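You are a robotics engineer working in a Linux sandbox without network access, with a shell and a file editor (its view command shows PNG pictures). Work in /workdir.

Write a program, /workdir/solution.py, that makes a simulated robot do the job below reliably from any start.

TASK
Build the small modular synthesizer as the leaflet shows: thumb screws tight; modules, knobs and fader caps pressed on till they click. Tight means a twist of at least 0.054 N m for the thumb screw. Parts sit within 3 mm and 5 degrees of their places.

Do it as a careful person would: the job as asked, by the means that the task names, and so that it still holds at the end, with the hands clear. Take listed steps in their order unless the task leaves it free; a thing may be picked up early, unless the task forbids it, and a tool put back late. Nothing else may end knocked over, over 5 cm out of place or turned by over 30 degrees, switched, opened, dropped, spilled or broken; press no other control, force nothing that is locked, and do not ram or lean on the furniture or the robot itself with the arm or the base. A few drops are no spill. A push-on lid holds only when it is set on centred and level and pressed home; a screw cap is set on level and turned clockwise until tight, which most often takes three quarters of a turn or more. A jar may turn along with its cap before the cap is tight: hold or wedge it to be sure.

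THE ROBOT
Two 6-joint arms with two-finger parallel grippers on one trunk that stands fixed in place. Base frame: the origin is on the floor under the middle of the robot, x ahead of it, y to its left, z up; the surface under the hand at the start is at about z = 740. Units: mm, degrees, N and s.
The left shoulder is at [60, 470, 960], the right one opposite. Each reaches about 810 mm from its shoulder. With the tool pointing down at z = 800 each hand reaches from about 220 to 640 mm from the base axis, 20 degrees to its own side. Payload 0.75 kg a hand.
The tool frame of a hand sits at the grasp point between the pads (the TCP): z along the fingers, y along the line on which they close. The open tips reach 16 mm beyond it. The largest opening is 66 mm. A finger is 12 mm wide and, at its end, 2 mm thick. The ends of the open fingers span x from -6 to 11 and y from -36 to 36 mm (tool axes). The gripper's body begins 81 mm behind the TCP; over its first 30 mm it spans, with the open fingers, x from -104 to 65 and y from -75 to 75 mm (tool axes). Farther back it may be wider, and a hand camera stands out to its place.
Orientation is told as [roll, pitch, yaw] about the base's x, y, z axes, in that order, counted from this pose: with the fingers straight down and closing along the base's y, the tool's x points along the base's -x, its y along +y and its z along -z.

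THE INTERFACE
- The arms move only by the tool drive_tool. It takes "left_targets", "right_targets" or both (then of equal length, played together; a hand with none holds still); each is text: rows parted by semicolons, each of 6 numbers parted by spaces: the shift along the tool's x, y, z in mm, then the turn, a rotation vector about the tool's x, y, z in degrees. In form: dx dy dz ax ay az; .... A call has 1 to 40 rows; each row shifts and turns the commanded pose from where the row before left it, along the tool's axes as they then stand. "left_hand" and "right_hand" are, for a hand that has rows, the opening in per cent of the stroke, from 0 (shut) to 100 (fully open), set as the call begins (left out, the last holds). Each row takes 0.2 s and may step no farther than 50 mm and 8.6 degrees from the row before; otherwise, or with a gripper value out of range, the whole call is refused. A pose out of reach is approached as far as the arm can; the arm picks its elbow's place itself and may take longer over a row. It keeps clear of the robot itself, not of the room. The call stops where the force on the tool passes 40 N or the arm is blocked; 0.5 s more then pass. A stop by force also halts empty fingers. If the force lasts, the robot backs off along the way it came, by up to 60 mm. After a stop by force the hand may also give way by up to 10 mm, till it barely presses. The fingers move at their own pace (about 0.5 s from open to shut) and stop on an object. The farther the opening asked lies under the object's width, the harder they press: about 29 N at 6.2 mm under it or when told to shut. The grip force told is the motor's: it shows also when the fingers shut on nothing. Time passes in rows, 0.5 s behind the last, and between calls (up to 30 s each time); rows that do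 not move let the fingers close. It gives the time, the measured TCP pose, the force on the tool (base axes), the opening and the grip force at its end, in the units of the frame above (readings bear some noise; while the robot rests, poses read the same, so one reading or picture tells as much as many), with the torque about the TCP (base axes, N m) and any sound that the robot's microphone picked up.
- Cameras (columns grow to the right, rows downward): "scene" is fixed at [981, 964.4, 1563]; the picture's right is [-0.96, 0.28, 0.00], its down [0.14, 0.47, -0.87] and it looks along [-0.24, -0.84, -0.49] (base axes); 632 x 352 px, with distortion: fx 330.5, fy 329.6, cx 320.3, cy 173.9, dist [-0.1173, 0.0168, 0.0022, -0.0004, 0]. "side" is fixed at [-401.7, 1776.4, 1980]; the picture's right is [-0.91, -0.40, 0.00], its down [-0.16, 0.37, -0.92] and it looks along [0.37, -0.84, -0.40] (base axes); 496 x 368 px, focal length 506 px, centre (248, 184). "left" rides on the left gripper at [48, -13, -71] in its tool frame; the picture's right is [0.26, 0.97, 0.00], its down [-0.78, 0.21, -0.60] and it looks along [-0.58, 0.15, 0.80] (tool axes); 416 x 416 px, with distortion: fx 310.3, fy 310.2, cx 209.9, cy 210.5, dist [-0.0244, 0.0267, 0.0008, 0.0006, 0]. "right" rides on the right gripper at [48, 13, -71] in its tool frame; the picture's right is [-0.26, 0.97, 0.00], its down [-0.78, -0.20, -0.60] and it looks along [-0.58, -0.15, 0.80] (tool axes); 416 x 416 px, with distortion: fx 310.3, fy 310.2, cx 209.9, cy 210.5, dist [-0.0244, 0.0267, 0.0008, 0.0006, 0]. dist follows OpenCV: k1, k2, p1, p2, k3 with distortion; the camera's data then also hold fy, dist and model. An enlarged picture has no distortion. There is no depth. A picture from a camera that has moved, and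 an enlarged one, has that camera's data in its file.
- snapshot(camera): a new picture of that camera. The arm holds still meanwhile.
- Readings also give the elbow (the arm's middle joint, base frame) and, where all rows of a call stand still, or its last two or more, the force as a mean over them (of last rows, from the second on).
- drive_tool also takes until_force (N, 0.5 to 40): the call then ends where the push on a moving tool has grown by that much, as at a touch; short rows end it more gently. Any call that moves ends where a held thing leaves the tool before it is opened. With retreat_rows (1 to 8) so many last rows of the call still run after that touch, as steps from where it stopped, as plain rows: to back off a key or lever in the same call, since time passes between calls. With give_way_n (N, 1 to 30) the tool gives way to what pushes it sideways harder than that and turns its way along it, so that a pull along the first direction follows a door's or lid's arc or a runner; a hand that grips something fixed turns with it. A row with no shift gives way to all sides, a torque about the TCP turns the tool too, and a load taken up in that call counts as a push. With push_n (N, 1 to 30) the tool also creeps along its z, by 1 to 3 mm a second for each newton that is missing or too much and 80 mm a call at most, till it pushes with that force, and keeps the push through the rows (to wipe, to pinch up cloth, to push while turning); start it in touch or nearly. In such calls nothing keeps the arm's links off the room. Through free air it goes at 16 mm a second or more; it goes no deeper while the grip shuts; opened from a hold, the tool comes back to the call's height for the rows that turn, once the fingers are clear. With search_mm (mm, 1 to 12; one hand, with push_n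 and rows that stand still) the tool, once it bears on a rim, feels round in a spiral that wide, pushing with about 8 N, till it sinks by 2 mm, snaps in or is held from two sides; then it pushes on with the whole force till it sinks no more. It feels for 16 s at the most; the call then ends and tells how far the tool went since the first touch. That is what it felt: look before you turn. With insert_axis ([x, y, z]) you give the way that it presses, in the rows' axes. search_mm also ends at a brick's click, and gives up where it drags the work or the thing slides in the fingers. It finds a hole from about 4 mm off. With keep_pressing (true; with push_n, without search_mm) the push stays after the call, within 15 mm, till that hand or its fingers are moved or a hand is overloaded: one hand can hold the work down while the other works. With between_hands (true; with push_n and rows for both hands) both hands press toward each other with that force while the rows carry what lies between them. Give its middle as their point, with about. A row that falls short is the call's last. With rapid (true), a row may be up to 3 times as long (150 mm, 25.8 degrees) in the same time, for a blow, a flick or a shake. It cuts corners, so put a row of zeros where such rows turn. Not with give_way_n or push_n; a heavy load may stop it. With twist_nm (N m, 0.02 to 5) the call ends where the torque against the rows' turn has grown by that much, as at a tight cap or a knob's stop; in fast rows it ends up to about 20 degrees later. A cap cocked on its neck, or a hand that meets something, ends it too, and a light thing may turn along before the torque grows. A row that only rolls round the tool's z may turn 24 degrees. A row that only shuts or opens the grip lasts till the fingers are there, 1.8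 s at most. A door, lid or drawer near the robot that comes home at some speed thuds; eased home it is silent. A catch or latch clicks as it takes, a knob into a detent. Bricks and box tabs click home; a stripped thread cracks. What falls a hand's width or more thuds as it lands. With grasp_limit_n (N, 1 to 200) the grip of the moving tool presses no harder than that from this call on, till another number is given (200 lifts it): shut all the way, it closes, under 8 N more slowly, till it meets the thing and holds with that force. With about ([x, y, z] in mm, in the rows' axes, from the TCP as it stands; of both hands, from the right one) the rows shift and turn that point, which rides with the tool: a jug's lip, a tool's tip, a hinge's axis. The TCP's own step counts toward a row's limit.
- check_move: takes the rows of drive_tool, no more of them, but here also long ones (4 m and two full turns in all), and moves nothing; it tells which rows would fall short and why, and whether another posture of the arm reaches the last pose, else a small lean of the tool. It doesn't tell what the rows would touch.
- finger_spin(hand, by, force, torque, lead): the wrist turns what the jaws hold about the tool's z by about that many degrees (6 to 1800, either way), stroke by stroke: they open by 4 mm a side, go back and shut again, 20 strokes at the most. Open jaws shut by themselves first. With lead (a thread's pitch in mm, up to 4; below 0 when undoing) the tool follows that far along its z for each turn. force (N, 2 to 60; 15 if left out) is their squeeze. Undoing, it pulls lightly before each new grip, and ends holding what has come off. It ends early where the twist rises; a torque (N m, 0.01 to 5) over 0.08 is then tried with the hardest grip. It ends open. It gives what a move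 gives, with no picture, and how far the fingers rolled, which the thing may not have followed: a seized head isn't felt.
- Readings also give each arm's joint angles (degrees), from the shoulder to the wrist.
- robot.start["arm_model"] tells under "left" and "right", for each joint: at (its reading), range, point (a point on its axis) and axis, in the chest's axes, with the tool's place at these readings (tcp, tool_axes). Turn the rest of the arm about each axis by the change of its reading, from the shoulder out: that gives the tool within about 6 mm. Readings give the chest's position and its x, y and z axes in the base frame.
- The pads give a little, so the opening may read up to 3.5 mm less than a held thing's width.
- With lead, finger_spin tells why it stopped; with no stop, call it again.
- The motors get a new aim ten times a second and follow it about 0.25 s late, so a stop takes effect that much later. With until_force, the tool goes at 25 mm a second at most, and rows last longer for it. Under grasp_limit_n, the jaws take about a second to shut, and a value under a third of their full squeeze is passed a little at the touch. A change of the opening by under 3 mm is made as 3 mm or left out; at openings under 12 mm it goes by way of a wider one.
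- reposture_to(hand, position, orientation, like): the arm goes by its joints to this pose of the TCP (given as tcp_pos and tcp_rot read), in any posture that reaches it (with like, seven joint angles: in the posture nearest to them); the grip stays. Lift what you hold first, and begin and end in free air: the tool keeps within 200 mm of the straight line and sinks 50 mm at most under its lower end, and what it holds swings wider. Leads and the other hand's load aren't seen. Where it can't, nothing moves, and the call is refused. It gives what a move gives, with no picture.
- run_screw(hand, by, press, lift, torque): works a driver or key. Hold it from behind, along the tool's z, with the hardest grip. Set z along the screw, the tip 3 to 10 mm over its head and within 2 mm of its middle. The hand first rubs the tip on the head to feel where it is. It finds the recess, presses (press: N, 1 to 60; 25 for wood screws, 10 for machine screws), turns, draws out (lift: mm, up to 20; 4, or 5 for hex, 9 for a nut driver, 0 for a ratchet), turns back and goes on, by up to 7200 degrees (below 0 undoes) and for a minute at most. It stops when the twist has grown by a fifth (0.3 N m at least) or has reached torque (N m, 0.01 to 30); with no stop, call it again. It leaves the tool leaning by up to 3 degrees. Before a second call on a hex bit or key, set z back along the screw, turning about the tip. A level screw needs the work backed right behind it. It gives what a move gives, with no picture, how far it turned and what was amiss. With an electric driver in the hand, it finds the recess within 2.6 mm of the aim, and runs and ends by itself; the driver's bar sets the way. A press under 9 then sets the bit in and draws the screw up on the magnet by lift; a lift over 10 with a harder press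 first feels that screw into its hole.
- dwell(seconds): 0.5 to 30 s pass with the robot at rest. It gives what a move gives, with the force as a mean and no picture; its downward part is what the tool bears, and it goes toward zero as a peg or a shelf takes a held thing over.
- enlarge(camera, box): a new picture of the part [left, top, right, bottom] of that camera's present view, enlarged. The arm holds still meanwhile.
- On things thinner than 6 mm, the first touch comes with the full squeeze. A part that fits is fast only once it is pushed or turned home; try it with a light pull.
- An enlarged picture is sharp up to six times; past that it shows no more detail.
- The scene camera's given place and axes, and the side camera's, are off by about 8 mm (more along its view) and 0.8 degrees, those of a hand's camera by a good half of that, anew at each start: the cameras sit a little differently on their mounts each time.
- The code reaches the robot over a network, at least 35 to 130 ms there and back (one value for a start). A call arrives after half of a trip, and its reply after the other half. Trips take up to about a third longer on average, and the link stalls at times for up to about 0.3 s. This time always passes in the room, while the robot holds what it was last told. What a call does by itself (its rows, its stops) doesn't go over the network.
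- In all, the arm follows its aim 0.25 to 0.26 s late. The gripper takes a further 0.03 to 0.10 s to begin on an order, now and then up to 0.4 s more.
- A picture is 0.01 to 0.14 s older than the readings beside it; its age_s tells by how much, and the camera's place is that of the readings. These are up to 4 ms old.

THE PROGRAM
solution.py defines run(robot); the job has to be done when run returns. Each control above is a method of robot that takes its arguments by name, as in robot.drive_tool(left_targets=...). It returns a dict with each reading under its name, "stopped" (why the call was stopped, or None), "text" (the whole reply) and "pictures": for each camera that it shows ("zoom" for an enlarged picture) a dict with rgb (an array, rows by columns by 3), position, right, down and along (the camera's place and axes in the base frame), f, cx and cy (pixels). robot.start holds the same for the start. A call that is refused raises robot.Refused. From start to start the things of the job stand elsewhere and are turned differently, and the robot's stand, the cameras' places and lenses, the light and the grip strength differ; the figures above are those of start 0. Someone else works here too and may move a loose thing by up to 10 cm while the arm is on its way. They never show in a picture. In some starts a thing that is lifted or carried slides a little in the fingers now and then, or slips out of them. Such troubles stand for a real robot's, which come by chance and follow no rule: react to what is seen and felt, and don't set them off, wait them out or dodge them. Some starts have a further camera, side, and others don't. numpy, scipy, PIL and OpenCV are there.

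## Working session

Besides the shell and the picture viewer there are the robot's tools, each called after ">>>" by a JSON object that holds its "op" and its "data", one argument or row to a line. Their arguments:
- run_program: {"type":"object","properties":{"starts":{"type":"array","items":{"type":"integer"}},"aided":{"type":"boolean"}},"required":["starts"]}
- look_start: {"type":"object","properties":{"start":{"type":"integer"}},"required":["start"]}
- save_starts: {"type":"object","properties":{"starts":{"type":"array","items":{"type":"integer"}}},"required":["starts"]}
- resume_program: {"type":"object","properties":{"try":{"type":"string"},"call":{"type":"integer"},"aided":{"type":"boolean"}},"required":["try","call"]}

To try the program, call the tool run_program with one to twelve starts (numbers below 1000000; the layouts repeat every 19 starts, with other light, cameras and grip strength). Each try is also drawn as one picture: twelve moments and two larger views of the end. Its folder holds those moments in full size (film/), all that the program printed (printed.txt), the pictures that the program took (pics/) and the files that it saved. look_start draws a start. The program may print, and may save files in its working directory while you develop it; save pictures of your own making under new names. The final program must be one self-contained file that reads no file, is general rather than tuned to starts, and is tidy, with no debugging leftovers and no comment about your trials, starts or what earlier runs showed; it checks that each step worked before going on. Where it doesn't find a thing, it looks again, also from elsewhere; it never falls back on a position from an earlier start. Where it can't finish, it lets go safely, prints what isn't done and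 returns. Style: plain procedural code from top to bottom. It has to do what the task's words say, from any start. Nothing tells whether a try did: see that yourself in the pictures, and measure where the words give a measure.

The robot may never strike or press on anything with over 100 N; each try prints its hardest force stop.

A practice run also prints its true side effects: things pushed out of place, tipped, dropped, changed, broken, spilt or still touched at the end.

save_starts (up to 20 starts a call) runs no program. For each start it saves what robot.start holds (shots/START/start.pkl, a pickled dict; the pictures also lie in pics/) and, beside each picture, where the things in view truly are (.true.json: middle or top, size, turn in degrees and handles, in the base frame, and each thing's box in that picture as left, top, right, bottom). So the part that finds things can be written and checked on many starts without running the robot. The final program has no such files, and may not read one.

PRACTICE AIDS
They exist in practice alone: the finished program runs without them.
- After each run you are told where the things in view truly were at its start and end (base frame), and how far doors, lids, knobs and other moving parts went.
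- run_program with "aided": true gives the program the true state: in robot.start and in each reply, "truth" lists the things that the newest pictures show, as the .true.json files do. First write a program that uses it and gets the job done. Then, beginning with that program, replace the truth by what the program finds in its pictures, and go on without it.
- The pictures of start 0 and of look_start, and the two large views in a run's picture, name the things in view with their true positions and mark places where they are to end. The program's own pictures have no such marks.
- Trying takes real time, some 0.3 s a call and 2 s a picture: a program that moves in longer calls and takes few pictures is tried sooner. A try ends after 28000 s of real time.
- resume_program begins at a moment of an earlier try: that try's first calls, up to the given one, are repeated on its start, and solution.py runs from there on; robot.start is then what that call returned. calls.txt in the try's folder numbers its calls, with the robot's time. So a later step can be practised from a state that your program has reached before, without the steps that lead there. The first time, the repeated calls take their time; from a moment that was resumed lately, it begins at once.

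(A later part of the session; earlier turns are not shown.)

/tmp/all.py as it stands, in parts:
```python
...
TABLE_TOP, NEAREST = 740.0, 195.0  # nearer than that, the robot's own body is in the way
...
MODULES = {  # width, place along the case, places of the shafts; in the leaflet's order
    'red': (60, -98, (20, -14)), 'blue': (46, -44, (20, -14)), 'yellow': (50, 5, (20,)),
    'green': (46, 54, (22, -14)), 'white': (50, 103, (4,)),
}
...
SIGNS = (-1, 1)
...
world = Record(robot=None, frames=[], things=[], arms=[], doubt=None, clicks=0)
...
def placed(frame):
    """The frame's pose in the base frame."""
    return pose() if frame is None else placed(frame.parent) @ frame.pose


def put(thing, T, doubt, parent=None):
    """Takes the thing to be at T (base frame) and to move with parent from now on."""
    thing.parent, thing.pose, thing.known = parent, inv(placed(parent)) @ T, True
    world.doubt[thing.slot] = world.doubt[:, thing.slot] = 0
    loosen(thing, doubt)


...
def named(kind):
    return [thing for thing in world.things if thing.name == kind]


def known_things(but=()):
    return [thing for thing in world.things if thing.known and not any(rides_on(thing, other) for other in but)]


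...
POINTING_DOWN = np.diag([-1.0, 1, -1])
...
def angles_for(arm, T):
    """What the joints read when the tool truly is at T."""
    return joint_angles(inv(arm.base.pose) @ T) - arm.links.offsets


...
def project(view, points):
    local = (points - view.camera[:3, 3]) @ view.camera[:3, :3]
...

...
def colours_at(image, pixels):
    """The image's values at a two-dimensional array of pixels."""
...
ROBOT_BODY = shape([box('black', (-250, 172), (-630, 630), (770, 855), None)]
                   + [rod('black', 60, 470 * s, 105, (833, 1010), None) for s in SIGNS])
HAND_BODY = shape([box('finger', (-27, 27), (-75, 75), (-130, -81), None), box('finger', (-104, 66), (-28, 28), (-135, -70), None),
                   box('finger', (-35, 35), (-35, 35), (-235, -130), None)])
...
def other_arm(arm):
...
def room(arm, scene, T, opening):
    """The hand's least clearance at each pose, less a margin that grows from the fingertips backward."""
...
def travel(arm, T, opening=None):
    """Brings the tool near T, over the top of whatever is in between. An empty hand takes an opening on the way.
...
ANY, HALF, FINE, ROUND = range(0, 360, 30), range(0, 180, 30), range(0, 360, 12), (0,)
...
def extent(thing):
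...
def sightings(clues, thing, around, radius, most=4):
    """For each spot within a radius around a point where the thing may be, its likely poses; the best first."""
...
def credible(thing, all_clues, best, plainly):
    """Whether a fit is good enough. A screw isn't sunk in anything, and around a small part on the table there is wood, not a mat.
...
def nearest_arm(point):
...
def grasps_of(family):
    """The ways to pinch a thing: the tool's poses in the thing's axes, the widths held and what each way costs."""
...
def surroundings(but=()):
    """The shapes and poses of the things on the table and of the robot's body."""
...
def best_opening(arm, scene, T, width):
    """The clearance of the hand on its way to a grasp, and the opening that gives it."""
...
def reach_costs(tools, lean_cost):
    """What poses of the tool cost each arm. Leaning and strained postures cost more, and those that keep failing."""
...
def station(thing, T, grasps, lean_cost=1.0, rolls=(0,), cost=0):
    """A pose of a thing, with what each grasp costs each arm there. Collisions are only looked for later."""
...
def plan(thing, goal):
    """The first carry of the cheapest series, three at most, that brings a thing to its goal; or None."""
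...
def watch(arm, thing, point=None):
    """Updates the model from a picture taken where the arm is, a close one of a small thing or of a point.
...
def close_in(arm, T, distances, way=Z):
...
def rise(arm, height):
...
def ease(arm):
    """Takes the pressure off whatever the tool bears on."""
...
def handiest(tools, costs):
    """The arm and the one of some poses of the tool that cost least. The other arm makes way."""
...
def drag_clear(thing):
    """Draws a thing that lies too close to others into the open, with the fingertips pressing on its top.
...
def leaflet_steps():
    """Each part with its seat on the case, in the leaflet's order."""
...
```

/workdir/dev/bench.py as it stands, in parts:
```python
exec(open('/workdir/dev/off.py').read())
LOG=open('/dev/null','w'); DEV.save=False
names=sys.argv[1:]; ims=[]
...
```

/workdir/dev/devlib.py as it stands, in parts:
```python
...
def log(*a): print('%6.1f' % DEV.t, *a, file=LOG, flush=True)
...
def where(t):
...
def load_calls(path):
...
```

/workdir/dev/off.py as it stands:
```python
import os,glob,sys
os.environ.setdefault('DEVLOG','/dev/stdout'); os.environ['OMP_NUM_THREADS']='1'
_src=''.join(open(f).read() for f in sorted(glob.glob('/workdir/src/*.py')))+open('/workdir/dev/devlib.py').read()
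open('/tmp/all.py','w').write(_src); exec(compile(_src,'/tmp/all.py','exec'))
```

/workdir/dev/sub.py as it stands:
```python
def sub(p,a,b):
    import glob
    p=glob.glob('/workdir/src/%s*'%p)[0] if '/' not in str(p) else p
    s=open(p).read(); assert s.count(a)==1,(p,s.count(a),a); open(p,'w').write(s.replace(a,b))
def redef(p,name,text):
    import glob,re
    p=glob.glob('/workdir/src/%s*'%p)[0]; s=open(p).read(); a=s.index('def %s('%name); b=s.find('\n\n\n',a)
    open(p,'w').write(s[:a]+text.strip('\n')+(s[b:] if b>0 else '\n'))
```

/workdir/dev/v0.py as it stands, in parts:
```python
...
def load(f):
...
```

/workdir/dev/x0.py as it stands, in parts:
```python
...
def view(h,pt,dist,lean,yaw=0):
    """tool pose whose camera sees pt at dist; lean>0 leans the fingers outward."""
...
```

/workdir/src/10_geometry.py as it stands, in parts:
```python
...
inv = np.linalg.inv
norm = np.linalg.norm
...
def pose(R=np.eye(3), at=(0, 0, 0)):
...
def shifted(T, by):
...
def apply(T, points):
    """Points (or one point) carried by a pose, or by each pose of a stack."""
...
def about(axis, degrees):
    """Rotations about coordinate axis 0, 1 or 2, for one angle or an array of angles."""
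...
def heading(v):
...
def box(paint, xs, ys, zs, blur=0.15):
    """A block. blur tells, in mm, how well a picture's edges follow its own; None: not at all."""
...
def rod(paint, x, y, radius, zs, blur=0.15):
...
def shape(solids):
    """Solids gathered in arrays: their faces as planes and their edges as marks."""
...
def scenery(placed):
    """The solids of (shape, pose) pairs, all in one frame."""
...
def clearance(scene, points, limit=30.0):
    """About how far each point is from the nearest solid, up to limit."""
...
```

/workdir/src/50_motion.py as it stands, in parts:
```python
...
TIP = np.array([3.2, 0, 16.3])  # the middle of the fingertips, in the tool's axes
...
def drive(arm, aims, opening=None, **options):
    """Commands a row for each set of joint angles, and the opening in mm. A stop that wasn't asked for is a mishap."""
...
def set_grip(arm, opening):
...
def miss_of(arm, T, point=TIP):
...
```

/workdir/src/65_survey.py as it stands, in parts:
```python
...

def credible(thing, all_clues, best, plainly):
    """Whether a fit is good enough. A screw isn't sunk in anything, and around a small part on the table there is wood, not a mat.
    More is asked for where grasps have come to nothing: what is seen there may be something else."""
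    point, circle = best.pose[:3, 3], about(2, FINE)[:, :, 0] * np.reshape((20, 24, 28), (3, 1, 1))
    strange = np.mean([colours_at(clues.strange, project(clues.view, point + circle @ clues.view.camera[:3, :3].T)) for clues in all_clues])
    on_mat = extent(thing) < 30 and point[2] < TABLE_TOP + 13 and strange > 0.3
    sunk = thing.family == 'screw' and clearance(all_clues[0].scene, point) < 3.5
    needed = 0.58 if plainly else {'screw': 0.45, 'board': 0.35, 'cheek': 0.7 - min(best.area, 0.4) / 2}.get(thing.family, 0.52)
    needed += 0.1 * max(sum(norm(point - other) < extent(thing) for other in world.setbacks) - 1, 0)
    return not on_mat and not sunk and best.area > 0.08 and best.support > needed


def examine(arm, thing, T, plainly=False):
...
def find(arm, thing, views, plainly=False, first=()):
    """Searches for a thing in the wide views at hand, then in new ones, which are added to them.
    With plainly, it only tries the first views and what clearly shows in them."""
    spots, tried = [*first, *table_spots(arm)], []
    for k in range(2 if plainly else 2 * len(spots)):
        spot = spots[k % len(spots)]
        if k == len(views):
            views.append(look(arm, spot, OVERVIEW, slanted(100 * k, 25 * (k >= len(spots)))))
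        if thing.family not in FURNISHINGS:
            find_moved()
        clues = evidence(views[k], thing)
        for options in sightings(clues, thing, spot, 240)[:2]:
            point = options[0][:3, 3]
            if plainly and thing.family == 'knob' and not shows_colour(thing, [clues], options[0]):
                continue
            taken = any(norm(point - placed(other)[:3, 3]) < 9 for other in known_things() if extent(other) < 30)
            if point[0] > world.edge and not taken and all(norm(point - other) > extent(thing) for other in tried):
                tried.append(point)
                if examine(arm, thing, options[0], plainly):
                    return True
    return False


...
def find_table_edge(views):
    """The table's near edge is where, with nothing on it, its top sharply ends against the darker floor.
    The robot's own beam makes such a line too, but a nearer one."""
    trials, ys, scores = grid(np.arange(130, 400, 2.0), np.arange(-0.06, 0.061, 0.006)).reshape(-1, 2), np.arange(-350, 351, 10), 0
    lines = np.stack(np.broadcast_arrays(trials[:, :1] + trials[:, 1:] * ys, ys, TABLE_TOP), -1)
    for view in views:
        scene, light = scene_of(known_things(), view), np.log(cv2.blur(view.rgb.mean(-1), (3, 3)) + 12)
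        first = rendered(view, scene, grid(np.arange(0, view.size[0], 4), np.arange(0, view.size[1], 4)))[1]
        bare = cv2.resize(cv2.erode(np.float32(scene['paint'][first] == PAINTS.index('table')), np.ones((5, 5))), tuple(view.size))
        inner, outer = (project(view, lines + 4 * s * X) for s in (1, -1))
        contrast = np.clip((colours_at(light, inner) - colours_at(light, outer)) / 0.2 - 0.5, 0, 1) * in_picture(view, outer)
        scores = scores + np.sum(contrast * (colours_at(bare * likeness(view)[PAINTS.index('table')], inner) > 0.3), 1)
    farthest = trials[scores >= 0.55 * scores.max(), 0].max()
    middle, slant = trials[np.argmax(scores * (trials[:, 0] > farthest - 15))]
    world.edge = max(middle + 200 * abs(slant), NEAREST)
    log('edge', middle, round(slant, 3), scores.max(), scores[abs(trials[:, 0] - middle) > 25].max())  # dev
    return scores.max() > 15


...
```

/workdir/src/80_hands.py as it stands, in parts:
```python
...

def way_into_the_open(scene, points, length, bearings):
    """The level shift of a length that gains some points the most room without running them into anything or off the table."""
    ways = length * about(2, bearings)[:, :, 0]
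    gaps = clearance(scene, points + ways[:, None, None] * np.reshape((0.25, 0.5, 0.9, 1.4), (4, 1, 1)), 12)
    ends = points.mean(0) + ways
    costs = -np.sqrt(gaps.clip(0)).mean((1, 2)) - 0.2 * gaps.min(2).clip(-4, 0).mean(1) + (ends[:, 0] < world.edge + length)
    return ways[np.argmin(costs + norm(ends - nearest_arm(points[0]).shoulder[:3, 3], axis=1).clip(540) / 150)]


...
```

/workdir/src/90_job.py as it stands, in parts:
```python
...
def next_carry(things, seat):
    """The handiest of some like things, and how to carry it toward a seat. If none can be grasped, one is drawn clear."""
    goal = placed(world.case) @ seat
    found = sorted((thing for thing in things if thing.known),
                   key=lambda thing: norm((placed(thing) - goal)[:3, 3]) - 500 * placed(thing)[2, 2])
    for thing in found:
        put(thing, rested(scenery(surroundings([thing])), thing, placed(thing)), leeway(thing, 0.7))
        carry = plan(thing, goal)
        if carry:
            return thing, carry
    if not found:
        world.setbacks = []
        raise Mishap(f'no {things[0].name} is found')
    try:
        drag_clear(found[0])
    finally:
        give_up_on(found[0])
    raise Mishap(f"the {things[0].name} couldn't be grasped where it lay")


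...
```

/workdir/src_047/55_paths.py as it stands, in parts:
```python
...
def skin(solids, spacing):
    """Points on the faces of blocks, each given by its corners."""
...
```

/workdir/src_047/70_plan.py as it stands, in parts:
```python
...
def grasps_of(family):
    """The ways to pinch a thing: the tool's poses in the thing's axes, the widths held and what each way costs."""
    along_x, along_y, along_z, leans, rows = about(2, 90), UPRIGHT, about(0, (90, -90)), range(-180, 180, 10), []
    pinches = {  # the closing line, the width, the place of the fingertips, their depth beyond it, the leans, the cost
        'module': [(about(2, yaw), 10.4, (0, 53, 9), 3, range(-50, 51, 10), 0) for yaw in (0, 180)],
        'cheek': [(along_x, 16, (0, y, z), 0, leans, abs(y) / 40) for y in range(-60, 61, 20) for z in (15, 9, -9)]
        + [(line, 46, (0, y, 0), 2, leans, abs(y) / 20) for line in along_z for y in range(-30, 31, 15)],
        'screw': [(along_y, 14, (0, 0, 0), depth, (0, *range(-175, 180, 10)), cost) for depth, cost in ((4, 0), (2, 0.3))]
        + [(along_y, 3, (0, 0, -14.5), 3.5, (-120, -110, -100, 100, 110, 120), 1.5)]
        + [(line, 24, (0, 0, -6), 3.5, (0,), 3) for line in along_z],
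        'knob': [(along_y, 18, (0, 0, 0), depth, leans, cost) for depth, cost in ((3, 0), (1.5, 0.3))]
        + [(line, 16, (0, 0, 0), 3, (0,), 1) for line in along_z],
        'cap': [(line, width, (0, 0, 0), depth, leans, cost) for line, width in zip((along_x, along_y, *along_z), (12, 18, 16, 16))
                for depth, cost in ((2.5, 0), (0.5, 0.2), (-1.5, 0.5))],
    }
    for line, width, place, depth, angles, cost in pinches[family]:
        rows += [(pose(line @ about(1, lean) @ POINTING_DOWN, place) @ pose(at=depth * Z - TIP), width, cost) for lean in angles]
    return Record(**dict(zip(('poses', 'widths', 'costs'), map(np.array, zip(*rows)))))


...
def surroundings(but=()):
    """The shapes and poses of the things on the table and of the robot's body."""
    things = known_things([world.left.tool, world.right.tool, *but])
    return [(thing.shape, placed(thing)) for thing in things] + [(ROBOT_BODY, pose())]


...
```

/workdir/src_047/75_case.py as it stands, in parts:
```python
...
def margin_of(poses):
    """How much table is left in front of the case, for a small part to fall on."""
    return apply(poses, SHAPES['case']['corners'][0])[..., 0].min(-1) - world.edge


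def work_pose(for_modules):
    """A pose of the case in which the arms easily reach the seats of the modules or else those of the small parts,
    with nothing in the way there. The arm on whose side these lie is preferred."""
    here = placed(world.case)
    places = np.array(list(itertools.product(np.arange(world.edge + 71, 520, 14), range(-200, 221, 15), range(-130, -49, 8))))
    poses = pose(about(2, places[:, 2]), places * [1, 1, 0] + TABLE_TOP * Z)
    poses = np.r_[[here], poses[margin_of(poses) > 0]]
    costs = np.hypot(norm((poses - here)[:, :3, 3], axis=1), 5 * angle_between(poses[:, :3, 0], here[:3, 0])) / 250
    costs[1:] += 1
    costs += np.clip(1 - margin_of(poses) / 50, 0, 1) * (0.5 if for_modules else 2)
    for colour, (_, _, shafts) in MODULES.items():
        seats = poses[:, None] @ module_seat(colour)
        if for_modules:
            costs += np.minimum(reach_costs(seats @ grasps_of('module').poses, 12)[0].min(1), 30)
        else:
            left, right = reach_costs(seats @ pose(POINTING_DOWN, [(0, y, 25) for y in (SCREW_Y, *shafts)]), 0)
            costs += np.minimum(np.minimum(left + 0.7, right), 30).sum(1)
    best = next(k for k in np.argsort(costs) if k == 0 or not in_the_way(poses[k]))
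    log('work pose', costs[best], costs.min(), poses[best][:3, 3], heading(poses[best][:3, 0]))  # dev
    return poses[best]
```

View /tmp/a.png

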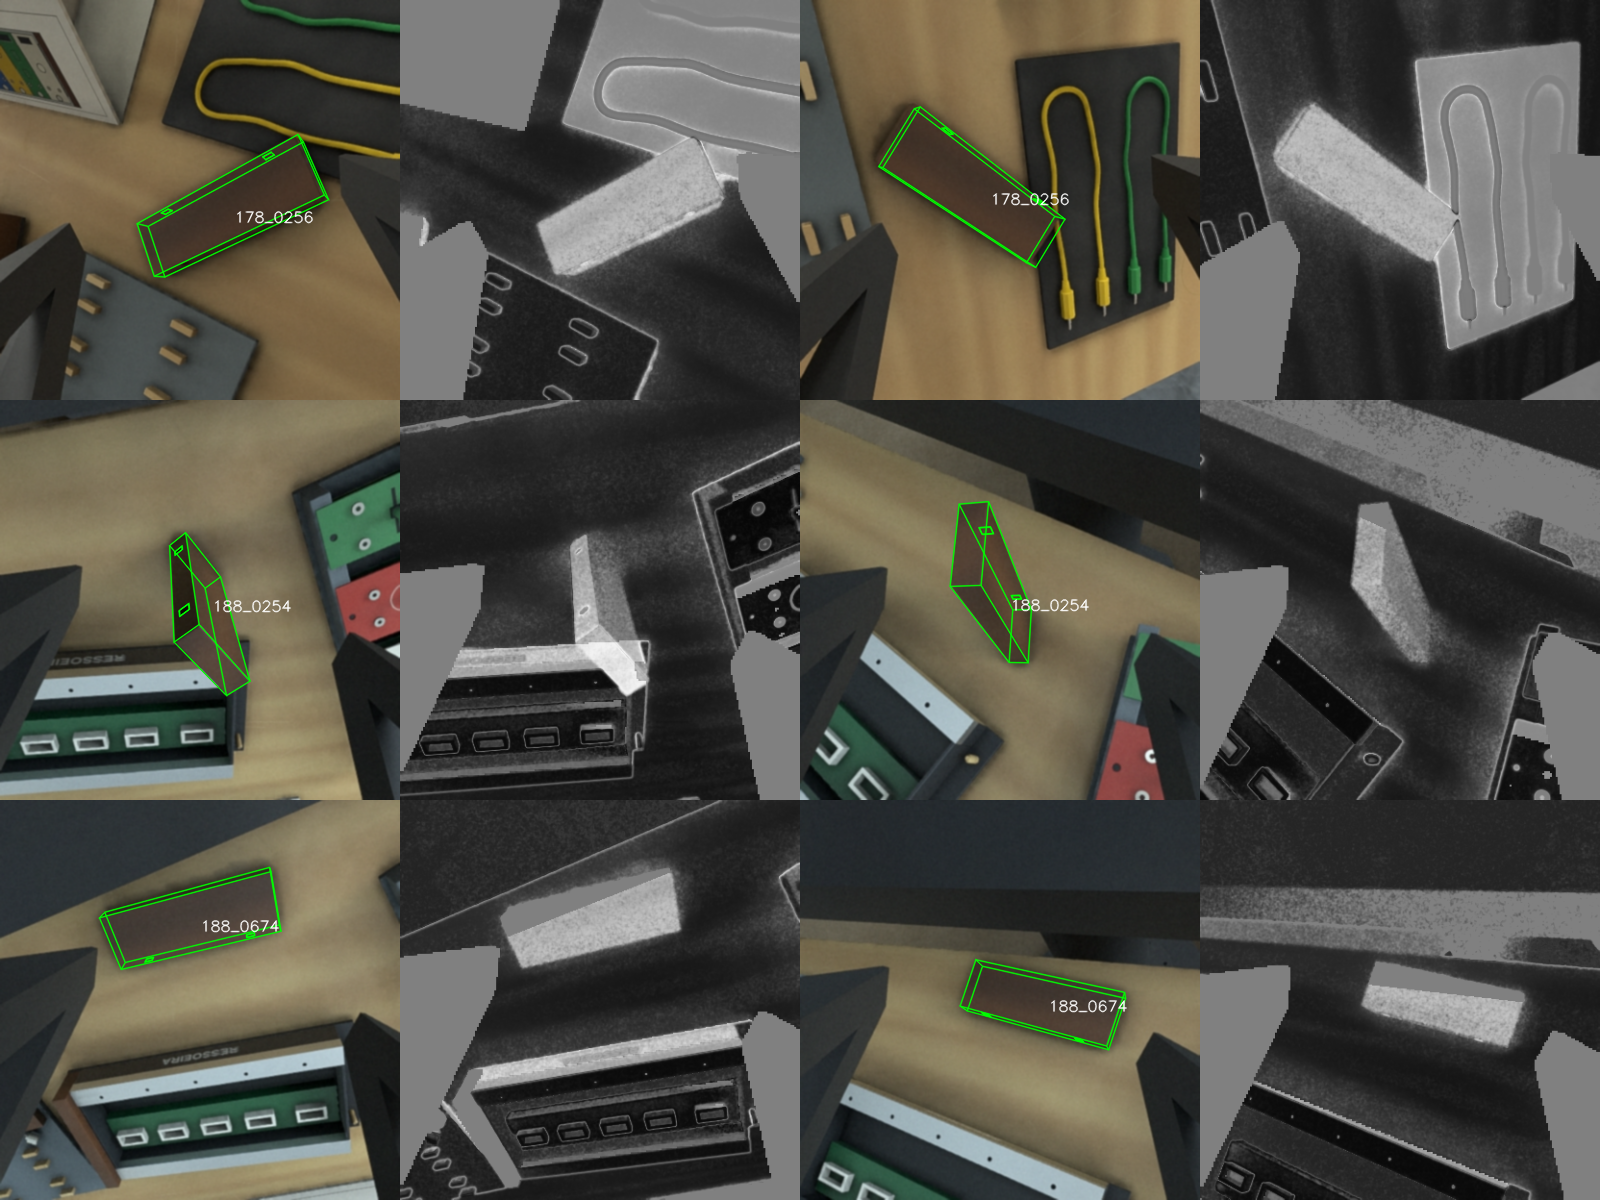

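```bash
cd /workdir && python3 - <<'E'
exec(open('dev/sub.py').read())
redef('65','credible','''def credible(thing, all_clues, best, plainly):
    """Whether a fit is good enough. Nothing floats, a screw isn't sunk in anything, and around a small part on the table there is
    wood, not a mat. More is asked for where grasps have come to nothing: what is seen there may be something else."""
    point, circle = best.pose[:3, 3], about(2, FINE)[:, :, 0] * np.reshape((20, 24, 28), (3, 1, 1))
    strange = np.mean([colours_at(clues.strange, project(clues.view, point + circle @ clues.view.camera[:3, :3].T)) for clues in all_clues])
    on_mat = extent(thing) < 30 and point[2] < TABLE_TOP + 13 and strange > 0.3
    sunk = thing.family == 'screw' and clearance(all_clues[0].scene, point) < 3.5
    floats = thing.family == 'cheek' and clearance(all_clues[0].scene, apply(best.pose, skin(thing.shape['corners'], 8))).min() > 12
    needed = 0.58 if plainly else {'screw': 0.45, 'board': 0.35, 'cheek': 0.68 - min(best.area, 0.4) / 2}.get(thing.family, 0.52)
    needed += 0.1 * max(sum(norm(point - other) < extent(thing) for other in world.setbacks) - 1, 0)
    return not (on_mat or sunk or floats) and best.area > (0.04 if thing.family == 'cheek' else 0.08) and best.support > needed
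''')
sub('65',"for options in sightings(clues, thing, spot, 240)[:2]:","for options in sightings(clues, thing, spot, 240)[:2 if k < len(spots) else 4]:")
E
cat src/55_paths.py | cut -c1-150; grep -a "plan white knob\|CHECKPOINT\|edge \|work pose" runs/048_start164/log.txt | cut -c1-220 | tail -22
```

```text
# ---------------------------------------------------------------- free postures and paths

SAFE_HEIGHT = TABLE_TOP + 130
ROBOT_BODY = shape([box('black', (-250, 172), (-630, 630), (770, 855), None)]
                   + [rod('black', 60, 470 * s, 105, (833, 1010), None) for s in SIGNS])
HAND_BODY = shape([box('finger', (-27, 27), (-75, 75), (-130, -81), None), box('finger', (-104, 66), (-28, 28), (-135, -70), None),
                   box('finger', (-35, 35), (-35, 35), (-235, -130), None)])


def skin(solids, spacing):
    """Points on the faces of blocks, each given by its corners."""
    points = []
    for corners in solids:
        grid = corners.reshape(2, 2, 2, 3)
        counts = [int(norm(np.diff(grid, axis=k), axis=-1).max() / spacing) + 2 for k in range(3)]
        a, b, c = (np.linspace((1, 0), (0, 1), count) for count in counts)
        outer = np.pad(np.zeros(np.subtract(counts, 2), bool), 1, constant_values=True)
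        points.append(np.einsum('ai,bj,ck,ijkx->abcx', a, b, c, grid)[outer])
    return np.concatenate(points)


FINGER_SKIN = np.r_[skin(SHAPES['1 finger']['corners'][:2], 20),
                    skin([wedge('finger', ((-9, 12.2), (2.1, 11), -4), ((-1.8, 8.2), (0.1, 2.2), 16.3))['corners']], 7.5)]
HAND_SKIN = np.r_[skin([box('finger', *sides)['corners'] for sides in (
    ((-27, 27), (-75, 75), (-130, -81)), ((-104, -27), (-23, 23), (-135, -81)), ((40, 66), (-2, 28), (-100, -66)))], 19),
    skin([box('finger', (-35, 35), (-35, 35), (-235, -150))['corners']], 45)]


def hand_points(arm, opening):
    finger = FINGER_SKIN + opening / 2 * Y
    return np.r_[finger, finger * [1, -1, 1], HAND_SKIN * [1, -arm.out, 1]]


def obstacles(arm, but=()):
    """All that the arm could run into, the robot and its other hand too."""
    robot = [(ROBOT_BODY, pose()), (HAND_BODY, placed(other_arm(arm).tool))]
    return scenery([(thing.shape, placed(thing)) for thing in known_things([arm.tool, *but])] + robot)


def other_arm(arm):
    return world.left if arm is world.right else world.right


def room(arm, scene, T, opening):
    """The hand's least clearance at each pose, less a margin that grows from the fingertips backward."""
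    points = hand_points(arm, opening)
    return np.min(clearance(scene, apply(T, points)) - np.clip(0.06 * (16 - points[:, 2]), 0, 6), -1)


def strain(q, limit=1.0):
    """How awkward postures are: 0 in the middle of the joints' ranges, infinite beyond what is usable."""
    usable = np.array([[-110, -60, 24, -125, 13, -168], [110, 67, 165, 125, 116, 168]])
    easy = np.array([[-90, -30, 55, -60, 28, -140], [90, 55, 150, 60, 98, 140]])
    beyond = np.maximum(np.maximum((easy[0] - q) / (easy[0] - usable[0]), (q - easy[1]) / (usable[1] - easy[1])), 0)
    return np.where(np.all(beyond <= limit, -1), np.sum(beyond ** 2, -1), np.inf)


def way_is_clear(arm, scene, corners, opening):
    """Whether the hand and its load keep off everything, more so the farther they are from the path's ends."""
    path = tool_at(arm, np.array(spaced(corners, 20)))
    gaps = room(arm, scene, path, opening)
    if arm.holds:
        gaps = np.minimum(gaps, clearance(scene, apply(path @ arm.holds.pose, skin(arm.holds.shape['corners'], 15))).min(1))
    from_ends = cdist(path[:, :3, 3], tool_at(arm, np.array([corners[0], corners[-1]]))[:, :3, 3]).min(1)
    return np.all(gaps > np.minimum(0.2 * from_ends - 2, 18))


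def raised(arm, q, height):
    """The posture with the tool lifted to a height, and drawn toward the shoulder if need be."""
    T = tool_at(arm, q)
    inward = unit((arm.shoulder - T)[:3, 3] * [1, 1, 0])
    options = angles_for(arm, shifted(T, max(height - T[2, 3], 0) * Z + np.arange(0, 120, 10)[:, None] * inward))
    return next((option for option in options if option[2] > 20), q - [0, 12, 0, 0, 0, 0])


def travel(arm, T, opening=None):
    """Brings the tool near T, over the top of whatever is in between. An empty hand takes an opening on the way.
    The joints don't keep in step in a wide swing, so that is finished before the hand comes down."""
    opening = None if arm.holds else opening
    start, goal, scene = arm.links.angles, angles_for(arm, T), obstacles(arm)
    if np.isnan(goal[2]):
        raise Mishap('a place is out of reach')
    ways = [[start, goal]] if abs(goal[0] - start[0]) < 6 else []
    ways += [[start, raised(arm, start, height), raised(arm, goal, height), goal] for height in SAFE_HEIGHT + np.array([-30, 10, 60, 120])]
    corners = next((way for way in ways if way_is_clear(arm, scene, way, max(arm.width, opening or 0))), ways[-1])
    for stretch in corners[:3], corners[2:]:
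        stops = [b for a, b in zip(stretch, stretch[1:]) if norm(b - a) > 0.01]
        if stops or opening is not None:
            follow(arm, stops or stretch[-1:], opening)
        opening = None


def glide(arm, T, opening=None, stride=12):
    """Moves the tool to about T in a straight line, as far as it reaches."""
    start = placed(arm.tool)
    step = step_between(start, T)
    shares = np.linspace(0, 1, int(norm(step) / 40) + 2)[1:]
    corners = angles_for(arm, np.array([nudged(start, share * step) for share in shares]))
    return follow(arm, [q for q in corners if q[2] > 15] or [arm.links.angles], opening, stride)


def park(arm):
    T = pose(POINTING_DOWN, (330, 450 * arm.out, TABLE_TOP + 230))
    if norm(miss_of(arm, T)) > 25:
        travel(arm, T, STROKE)


def aim_camera(arm, point, distance, direction=Z):
    """Moves the camera to see a point from about that direction, in the part of the picture above the fingers."""
    choices = np.array(list(itertools.product(range(0, 360, 30), (1, 14, 27, 40, 53, 66), range(0, 360, 20), (0, 50, 120))))
    R = about(2, choices[:, 0]) @ about(1, choices[:, 1]) @ about(2, choices[:, 2])
    tools = pose(R @ about(0, 170), point + (distance + choices[:, 3:]) * R[:, :, 2]) @ inv(arm.camera.pose)
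    q, scene = angles_for(arm, tools), obstacles(arm)
    cost = (strain(q) + (angle_between(R[:, :, 2], direction) / 22) ** 2 + choices[:, 3] / 80
            + np.nan_to_num(norm(q - arm.links.angles, axis=1)) / 130)
    for k in np.argsort(cost)[:np.isfinite(cost).sum()]:
        if room(arm, scene, tools[k], STROKE) > 20:
            travel(arm, tools[k], STROKE)
            return


def picture(arm, point=None, size=0):
    """A view from the arm's camera; with a point, enlarged so that it shows size mm around it."""
    if point is not None:
        whole = view_of(arm, arm.lens)
        half = np.clip(whole.focal[0] * size / 2 / norm(point - whole.camera[:3, 3]), whole.size[0] / 12, whole.size.min() / 2)
        middle = np.clip(project(whole, point), half, whole.size - half)
        frame = [int(value) for value in np.r_[middle - half, middle + half]]
        return view_of(arm, listen(world.robot.enlarge(camera=arm.name, box=frame))['pictures']['zoom'])
    return view_of(arm, listen(world.robot.snapshot(camera=arm.name))['pictures'][arm.name])


 556.0 CHECKPOINT s3 call 397
 603.0 CHECKPOINT s4 call 441
 664.0 CHECKPOINT s5 call 499
 709.0 CHECKPOINT s6 call 541
 756.9 CHECKPOINT s7 call 585
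 756.9 work pose 5.4812971812540185 1.8996687320277148 [336.  25. 740.] -82.0
 960.0 CHECKPOINT s8 call 718
1121.7 CHECKPOINT s9 call 827
1338.7 CHECKPOINT s10 call 985
1521.1 CHECKPOINT s11 call 1116
1741.9 CHECKPOINT s12 call 1268
1779.3 CHECKPOINT s13 call 1300
1817.7 CHECKPOINT s14 call 1334
1854.2 CHECKPOINT s15 call 1365
1891.1 CHECKPOINT s16 call 1399
1937.4 CHECKPOINT s17 call 1439
1937.4 plan white knob [ 240.6 -135.6  748.7] yaw -179.3 tilt 90.0 cost 7.8 checks 162 r [ 241. -136.  749.] lean 25/-15 op 4 > r [ 535. -420.  749.] lean 20/0 op 13 > r [ 535. -420.  749.] lean 50/0 op 13 > r [ 535. -42
1967.4 plan white knob [ 526.7 -424.3  748.7] yaw 174.6 tilt 90.0 cost 4.2 checks 18 r [ 527. -424.  749.] lean 50/-1 op 7 > r [ 535. -420.  748.] lean 40/0 op 13 > r [ 535. -420.  748.] lean 0/0 op 13 > r [330. -73. 796
1999.8 plan white knob [ 537.3 -418.9  748. ] yaw -105.4 tilt 0.0 cost 0.0 checks 2 r [ 537. -419.  748.] lean 0/0 op 13 > r [330. -73. 796.] lean 0/-0 op 13
2049.6 CHECKPOINT s18 call 1532
2086.1 CHECKPOINT s19 call 1564
2180.8 CHECKPOINT s20 call 1646
```

```bash
cd /workdir && cat > /tmp/n1.py <<'E'
exec(open('/workdir/dev/off.py').read())
w,_=pickle.load(open('runs/048_start164/cp_s17.pkl','rb')); vars(world).update(vars(w)); world.setbacks=[]
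print('edge',world.edge,[where(t) for t in known_things() if t.family in('case','board','knob','cap')], world.right.base.pose[:3,3], world.right.links.offsets)
k=named('white knob')[0]; T0=placed(k); print(heading(T0[:3,2]))
goal=placed(world.case)@leaflet_steps()[17][1]
LOG=open('/dev/null','w')
g=grasps_of('knob')
for dx in (-8,-4,0,6,12):
    T=shifted(T0,dx*X); put(k,T,.5); st=station(k,T,g); c=st.costs[1]
    idx=np.argwhere(np.isfinite(c)); idx=idx[np.argsort(c[tuple(idx.T)])]
    parts={n:scenery([s]) for n,s in [(t.name,(t.shape,placed(t))) for t in known_things([world.left.tool,world.right.tool])]+[('body',(ROBOT_BODY,pose()))]}
    sc=scenery(surroundings()); res=[]
    for i in idx[:600]:
        gap,op=best_opening(world.right,sc,st.tools[tuple(i)],g.widths[i[1]]); res.append((gap,c[tuple(i)],tuple(i),op))
    res.sort(key=lambda r:-r[0]); print(dx,len(idx))
    for gap,cost,i,op in res[:3]:
        Tt=st.tools[i]; print('   gap %.1f cost %.1f'%(gap,cost),Tt[:3,2].round(2),Tt[:3,1].round(2),min((round(best_opening(world.right,s,Tt,g.widths[i[1]])[0],1),n) for n,s in parts.items()))
E
python3 /tmp/n1.py; python3 - <<'E'
exec(open('/workdir/dev/off.py').read())
s,c=load_calls('/workdir/runs/048_start164')
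print([(t['name'],t['centre']) for t in s['truth'] if 'white' in t['name'] or 'case' in t['name'] or 'board' in t['name']])
E
```

```text
edge 195.0 ['case [314.2  28.4 739.9] yaw -83.4 tilt 0.2', 'board [ 371.3 -255.   740.2] yaw -0.0 tilt 0.0', 'white knob [ 240.6 -135.6  747.7] yaw -94.1 tilt 95.6', 'cap [ 309.6 -230.2  757.1] yaw 89.7 tilt 1.9', 'cap [ 470.8 -368.7  749.4] yaw -83.1 tilt 88.4'] [  56.36 -468.27  959.57] [ 0.66 -0.13  0.01 -0.89 -0.    1.98]
88.9786612717549
-8 192
   gap 1.7 cost 0.9 [-0.24  0.26 -0.94] [ 0.96 -0.04 -0.26] (np.float64(1.7), 'table')
   gap 0.3 cost 0.8 [-0.24  0.26 -0.94] [ 0.96 -0.04 -0.26] (np.float64(0.3), 'table')
   gap 0.2 cost 1.1 [-0.22  0.42 -0.88] [-0.96  0.04  0.26] (np.float64(0.2), 'body')
-4 192
   gap 1.7 cost 0.9 [-0.24  0.26 -0.94] [ 0.96 -0.04 -0.26] (np.float64(1.7), 'table')
   gap 1.0 cost 1.1 [-0.22  0.42 -0.88] [ 0.96 -0.04 -0.26] (np.float64(1.0), 'table')
   gap 1.0 cost 1.1 [-0.22  0.42 -0.88] [-0.96  0.04  0.26] (np.float64(1.0), 'table')
0 192
   gap 1.7 cost 0.9 [-0.24  0.26 -0.94] [ 0.96 -0.04 -0.26] (np.float64(1.7), 'table')
   gap 1.0 cost 1.1 [-0.22  0.42 -0.88] [ 0.96 -0.04 -0.26] (np.float64(1.0), 'table')
   gap 1.0 cost 1.1 [-0.22  0.42 -0.88] [-0.96  0.04  0.26] (np.float64(1.0), 'table')
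6 194
   gap 1.7 cost 0.9 [-0.24  0.26 -0.94] [ 0.96 -0.04 -0.26] (np.float64(1.7), 'table')
   gap 1.0 cost 1.1 [-0.22  0.42 -0.88] [ 0.96 -0.04 -0.26] (np.float64(1.0), 'table')
   gap 1.0 cost 1.1 [-0.22  0.42 -0.88] [-0.96  0.04  0.26] (np.float64(1.0), 'table')
12 193
   gap 1.7 cost 0.9 [-0.24  0.26 -0.94] [ 0.96 -0.04 -0.26] (np.float64(1.7), 'table')
   gap 1.0 cost 1.1 [-0.22  0.42 -0.88] [ 0.96 -0.04 -0.26] (np.float64(1.0), 'table')
   gap 1.0 cost 1.1 [-0.22  0.42 -0.88] [-0.96  0.04  0.26] (np.float64(1.0), 'table')
[('small synthesizer case', [450.0, 23.0, 762.0]), ('knob board', [380.0, -255.0, 750.0])]
```

```bash
cd /workdir; cat > /tmp/n2.py <<'E'
exec(open('/workdir/dev/off.py').read())
for r in sorted(glob.glob('runs/048*/')):
    w,_=pickle.load(open(r+'cp_survey.pkl','rb')); vars(world).update(vars(w))
    s=pickle.load(open(r+'calls.pkl','rb')); tc=[t['centre'] for t in s['truth'] if 'case' in t['name']][0]
    print(r[-4:-1],'edge %.0f'%world.edge,'case off',(placed(world.case)[:2,3]-tc[:2]).round(),'bases',[(a.base.pose[:3,3]-a.shoulder[:3,3]).round() for a in world.arms],[a.links.offsets[:3].round(1) for a in world.arms])
E
python3 /tmp/n2.py; grep -ah " edge " runs/048*/log.txt | grep -v view | cut -c1-60
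```

```text
161 edge 223 case off [-13. -10.] bases [array([ 1., -3.,  1.]), array([-20.,  -6.,  -1.])] [array([ 0.4, -0.1,  0.4]), array([-1. ,  0. ,  0.2])]
164 edge 195 case off [-7.  3.] bases [array([-1., -0.,  2.]), array([-4.,  1.,  0.])] [array([ 0.1, -0.2,  0.7]), array([ 0.6, -0. ,  0.1])]
165 edge 236 case off [-2. -1.] bases [array([-1., -1.,  1.]), array([-2., -3., -0.])] [array([0.2, 0.3, 0.1]), array([-0.3, -0.4, -0.2])]
171 edge 195 case off [1. 7.] bases [array([ 0.,  1., -1.]), array([ 9.,  6., -0.])] [array([-0.2, -0.1,  0.1]), array([ 0.8, -0.4,  0.4])]
172 edge 302 case off [12.  0.] bases [array([0., 2., 1.]), array([12.,  7.,  1.])] [array([-0.4,  0.3, -0.3]), array([1. , 0. , 0.2])]
175 edge 195 case off [ 0. -1.] bases [array([ 1., -0., -0.]), array([-0., -1., -0.])] [array([ 0.1, -0.4, -0. ]), array([ 0. ,  0.1, -0.3])]
177 edge 195 case off [-11.  -5.] bases [array([-11.,  -2.,  -0.]), array([-17.,  -4.,  -0.])] [array([ 0.1, -0.1,  0. ]), array([-1.3,  0.1,  0.1])]
178 edge 195 case off [ 2. -3.] bases [array([ 0., -0., -0.]), array([-1.,  2., -0.])] [array([-0.1, -0.4,  0.4]), array([ 0.6,  0.3, -0.1])]
181 edge 234 case off [ 1. -3.] bases [array([ 0., -1.,  1.]), array([-7.,  1., -0.])] [array([-0.1, -0.2, -0.1]), array([0.7, 0.3, 0. ])]
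184 edge 234 case off [-2. -2.] bases [array([ 0., -1.,  1.]), array([-3., -3., -0.])] [array([0.1, 0.1, 0. ]), array([-0.5, -0.4, -0.3])]
186 edge 272 case off [-16.  -8.] bases [array([-11.,  -2.,   0.]), array([-22.,  -4.,  -0.])] [array([-0.2,  0.7, -0.2]), array([-0.9,  0.4, -0.1])]
188 edge 195 case off [-26.  -5.] bases [array([-12.,  -5.,  -0.]), array([-31.,   0.,   1.])] [array([ 0.3, -0.1,  0.2]), array([ 1.5, -0. ,  0.5])]
 155.7 edge 222.0 0.006 90.0 54.31205
 150.5 edge 180.0 -0.006 57.597816 22.384151
 139.5 edge 236.0 -0.0 71.0 0.2891035
 148.1 edge 188.0 -0.0 51.0 26.0
 151.7 edge 298.0 0.018 102.0 21.81303
 153.9 edge 184.0 0.006 55.952034 13.0
 175.6 edge 176.0 -0.0 95.0 76.83923
 148.3 edge 190.0 0.012 51.0 22.349201
 148.5 edge 234.0 -0.0 90.0 64.66876
 146.5 edge 232.0 -0.012 71.0 5.7950516
 160.3 edge 270.0 0.012 85.68847 40.813873
 148.0 edge 158.0 -0.0 46.0 22.328533
```

```bash
cd /workdir && python3 - <<'E'
exec(open('dev/sub.py').read())
sub('55',"""ROBOT_BODY = shape([box('black', (-250, 172), (-630, 630), (770, 855), None)]
                   + [rod('black', 60, 470 * s, 105, (833, 1010), None) for s in SIGNS])
""","""ROBOT_SIDE = shape([box('black', (-310, 112), (-470, 470), (-190, -105), None), rod('black', 0, 0, 105, (-127, 50), None)])
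""")
sub('55',"""def obstacles(arm, but=()):
    \"\"\"All that the arm could run into, the robot and its other hand too.\"\"\"
    robot = [(ROBOT_BODY, pose()), (HAND_BODY, placed(other_arm(arm).tool))]
    return scenery([(thing.shape, placed(thing)) for thing in known_things([arm.tool, *but])] + robot)
""","""def robot_body():
    \"\"\"The shapes and poses of the robot's two sides, each around its shoulder.\"\"\"
    return [(ROBOT_SIDE, arm.base.pose) for arm in world.arms]


def obstacles(arm):
    \"\"\"All that the arm could run into, the robot and its other hand too.\"\"\"
    robot = robot_body() + [(HAND_BODY, placed(other_arm(arm).tool))]
    return scenery([(thing.shape, placed(thing)) for thing in known_things([arm.tool])] + robot)
""")
sub('70',"for thing in things] + [(ROBOT_BODY, pose())]","for thing in things] + robot_body()")
sub('65',"world.edge = max(middle + 200 * abs(slant), NEAREST)","world.edge = middle + 200 * abs(slant)")
sub('75',"[..., 0].min(-1) - world.edge","[..., 0].min(-1) - max(world.edge, NEAREST)")
sub('75',"np.arange(world.edge + 71, 520, 14)","np.arange(max(world.edge, NEAREST) + 71, 520, 14)")
sub('75',"""    for colour, (_, _, shafts) in MODULES.items():
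""","""    for thing in known_things():
        if extent(thing) < 30:  # the hand needs room to pick it up
            costs += np.clip(2 - np.max(abs(apply(inv(poses), placed(thing)[:3, 3])[:, :2]) - (149, 70), 1) / 30, 0, 1.5)
    for colour, (_, _, shafts) in MODULES.items():
""")
sub('70',"for depth, cost in ((3, 0), (1.5, 0.3))]","for depth, cost in ((3, 0), (1.5, 0.3), (0.5, 2.5))]")
redef('80','way_into_the_open','''def way_costs(scene, points, ways):
    """What level shifts of some points cost: less as they gain room, more as they run into things, off the table or out of reach."""
    gaps = clearance(scene, points + ways[:, None, None] * np.reshape((0.25, 0.5, 0.9, 1.4), (4, 1, 1)), 25)
    ends = points.mean(0) + ways
    costs = -np.sqrt(gaps.clip(0)).mean((1, 2)) - 0.5 * gaps.min(2).clip(-4, 0).mean(1)
    costs += np.clip(max(world.edge, NEAREST) + 70 - ends[:, 0], 0, None) / 25 + 9 * (ends[:, 0] < world.edge + norm(ways, axis=1))
    return costs + norm(ends - nearest_arm(points[0]).shoulder[:3, 3], axis=1).clip(540) / 75
''')
redef('80','drag_clear','''def shove(thing):
    """Moves a thing that can't be grasped where it lies into the open with the fingertips: from its side or,
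    where there is no room for that, pressing on its top."""
    T, length = placed(thing), 14 + extent(thing) / 2
    points, middle = apply(T, thing.shape['marks'][:, :3]), T[:3, 3]
    aheads = about(2, heading(T[:3, 2] if abs(T[2, 2]) < 0.7 else T[:3, 1]) + np.array(ANY))[:, :, 0]
    behind = middle + aheads * (np.min((points - middle) @ aheads.T, 0)[:, None] - 9)
    starts = np.array([behind, np.tile([*middle[:2], points[:, 2].max() + 4], (len(aheads), 1))])
    R = about(2, heading(aheads))[:, None] @ about(1, (-25, 0, 25)) @ POINTING_DOWN
    tools = pose(R.reshape(-1, 3, 3), starts[:, :, None]) @ pose(at=-TIP)
    around = scenery(surroundings([thing]))
    costs = 3 * way_costs(around, points[points[:, 2] > points[:, 2].min() + 3], length * aheads)[:, None] + [[[0]], [[2]]]
    costs = costs - abs(np.sum(tools[..., :3, 1] * aheads[:, None], -1)) + reach_costs(tools, 4)
    for side, arm in enumerate(world.arms):
        for k in map(tuple, np.argwhere(np.isfinite(costs[side]))):
            gaps = room(arm, scenery(surroundings()), tools[k], 8), room(arm, around, shifted(tools[k], length * aheads[k[1]]), 8)
            costs[side][k] += 2 * max(2 - min(gaps), 0)
    on_top, bearing, _ = np.unravel_index(costs.min(0).argmin(), tools.shape[:3])
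    arm, tool = handiest(tools.reshape(-1, 4, 4), costs.reshape(2, -1))
    travel(arm, shifted(tool, 45 * Z), 25)
    watch(arm, thing)
    set_grip(arm, 8)
    close_in(arm, shifted(tool, placed(thing)[:3, 3] - middle), (22, 10, 4, 0, *range(0, -10 * on_top, -2)))
    log('SHOVE', where(thing), on_top, aheads[bearing], miss_of(arm, tool), arm.force)  # dev
    end = angles_for(arm, shifted(placed(arm.tool), (length + 6 * (not on_top)) * aheads[bearing]))
    for share in (1, 0.7, 0.7) if on_top else (1, 0.7):  # the soft joints have to be aimed beyond the end
        drive(arm, np.linspace(arm.aim, arm.aim + share * np.nan_to_num(end - arm.links.angles), 7)[1:])
    ease(arm)
    rise(arm, 45)
''')
sub('90',"drag_clear(found[0])","shove(found[0])")
sub('90',"one is drawn clear.","or none has come up\n    in the last two grasps, one is shoved to another place.")
sub('90',"carry = plan(thing, goal)","carry = setbacks_at(thing, placed(thing)) % 3 < 2 and plan(thing, goal)")
sub('65',"max(sum(norm(point - other) < extent(thing) for other in world.setbacks) - 1, 0)","max(setbacks_at(thing, best.pose) - 2, 0)")
sub('65',"def credible(",'''def setbacks_at(thing, T):
    """How many tries to take hold of a thing about at T have failed."""
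    return sum(norm(T[:3, 3] - point) < extent(thing) for point in world.setbacks)


def credible(''')
E
grep -n "ROBOT_BODY\|obstacles(\|drag_clear" src/* dev/dry.py dev/devlib.py | cut -c1-140; sed -n 1,25p src/90_job.py >/dev/null; grep -n "def next_carry" -A22 src/90_job.py
```

```text
src/55_paths.py:38:def obstacles(arm):
src/55_paths.py:84:    start, goal, scene = arm.links.angles, angles_for(arm, T), obstacles(arm)
src/55_paths.py:117:    q, scene = angles_for(arm, tools), obstacles(arm)
src/80_hands.py:146:        if strain(angles_for(arm, T), 1.5) == np.inf or room(arm, obstacles(arm), T, arm.width) < -4:
22:def next_carry(things, seat):
23-    """The handiest of some like things, and how to carry it toward a seat. If none can be grasped, or none has come up
24-    in the last two grasps, one is shoved to another place."""
25-    goal = placed(world.case) @ seat
26-    found = sorted((thing for thing in things if thing.known),
27-                   key=lambda thing: norm((placed(thing) - goal)[:3, 3]) - 500 * placed(thing)[2, 2])
28-    for thing in found:
29-        put(thing, rested(scenery(surroundings([thing])), thing, placed(thing)), leeway(thing, 0.7))
30-        carry = setbacks_at(thing, placed(thing)) % 3 < 2 and plan(thing, goal)
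31-        if carry:
32-            return thing, carry
33-    if not found:
34-        world.setbacks = []
35-        raise Mishap(f'no {things[0].name} is found')
36-    try:
37-        shove(found[0])
38-    finally:
39-        give_up_on(found[0])
40-    raise Mishap(f"the {things[0].name} couldn't be grasped where it lay")
41-
42-
43-def find_lost(things):
44-    find_moved()
```

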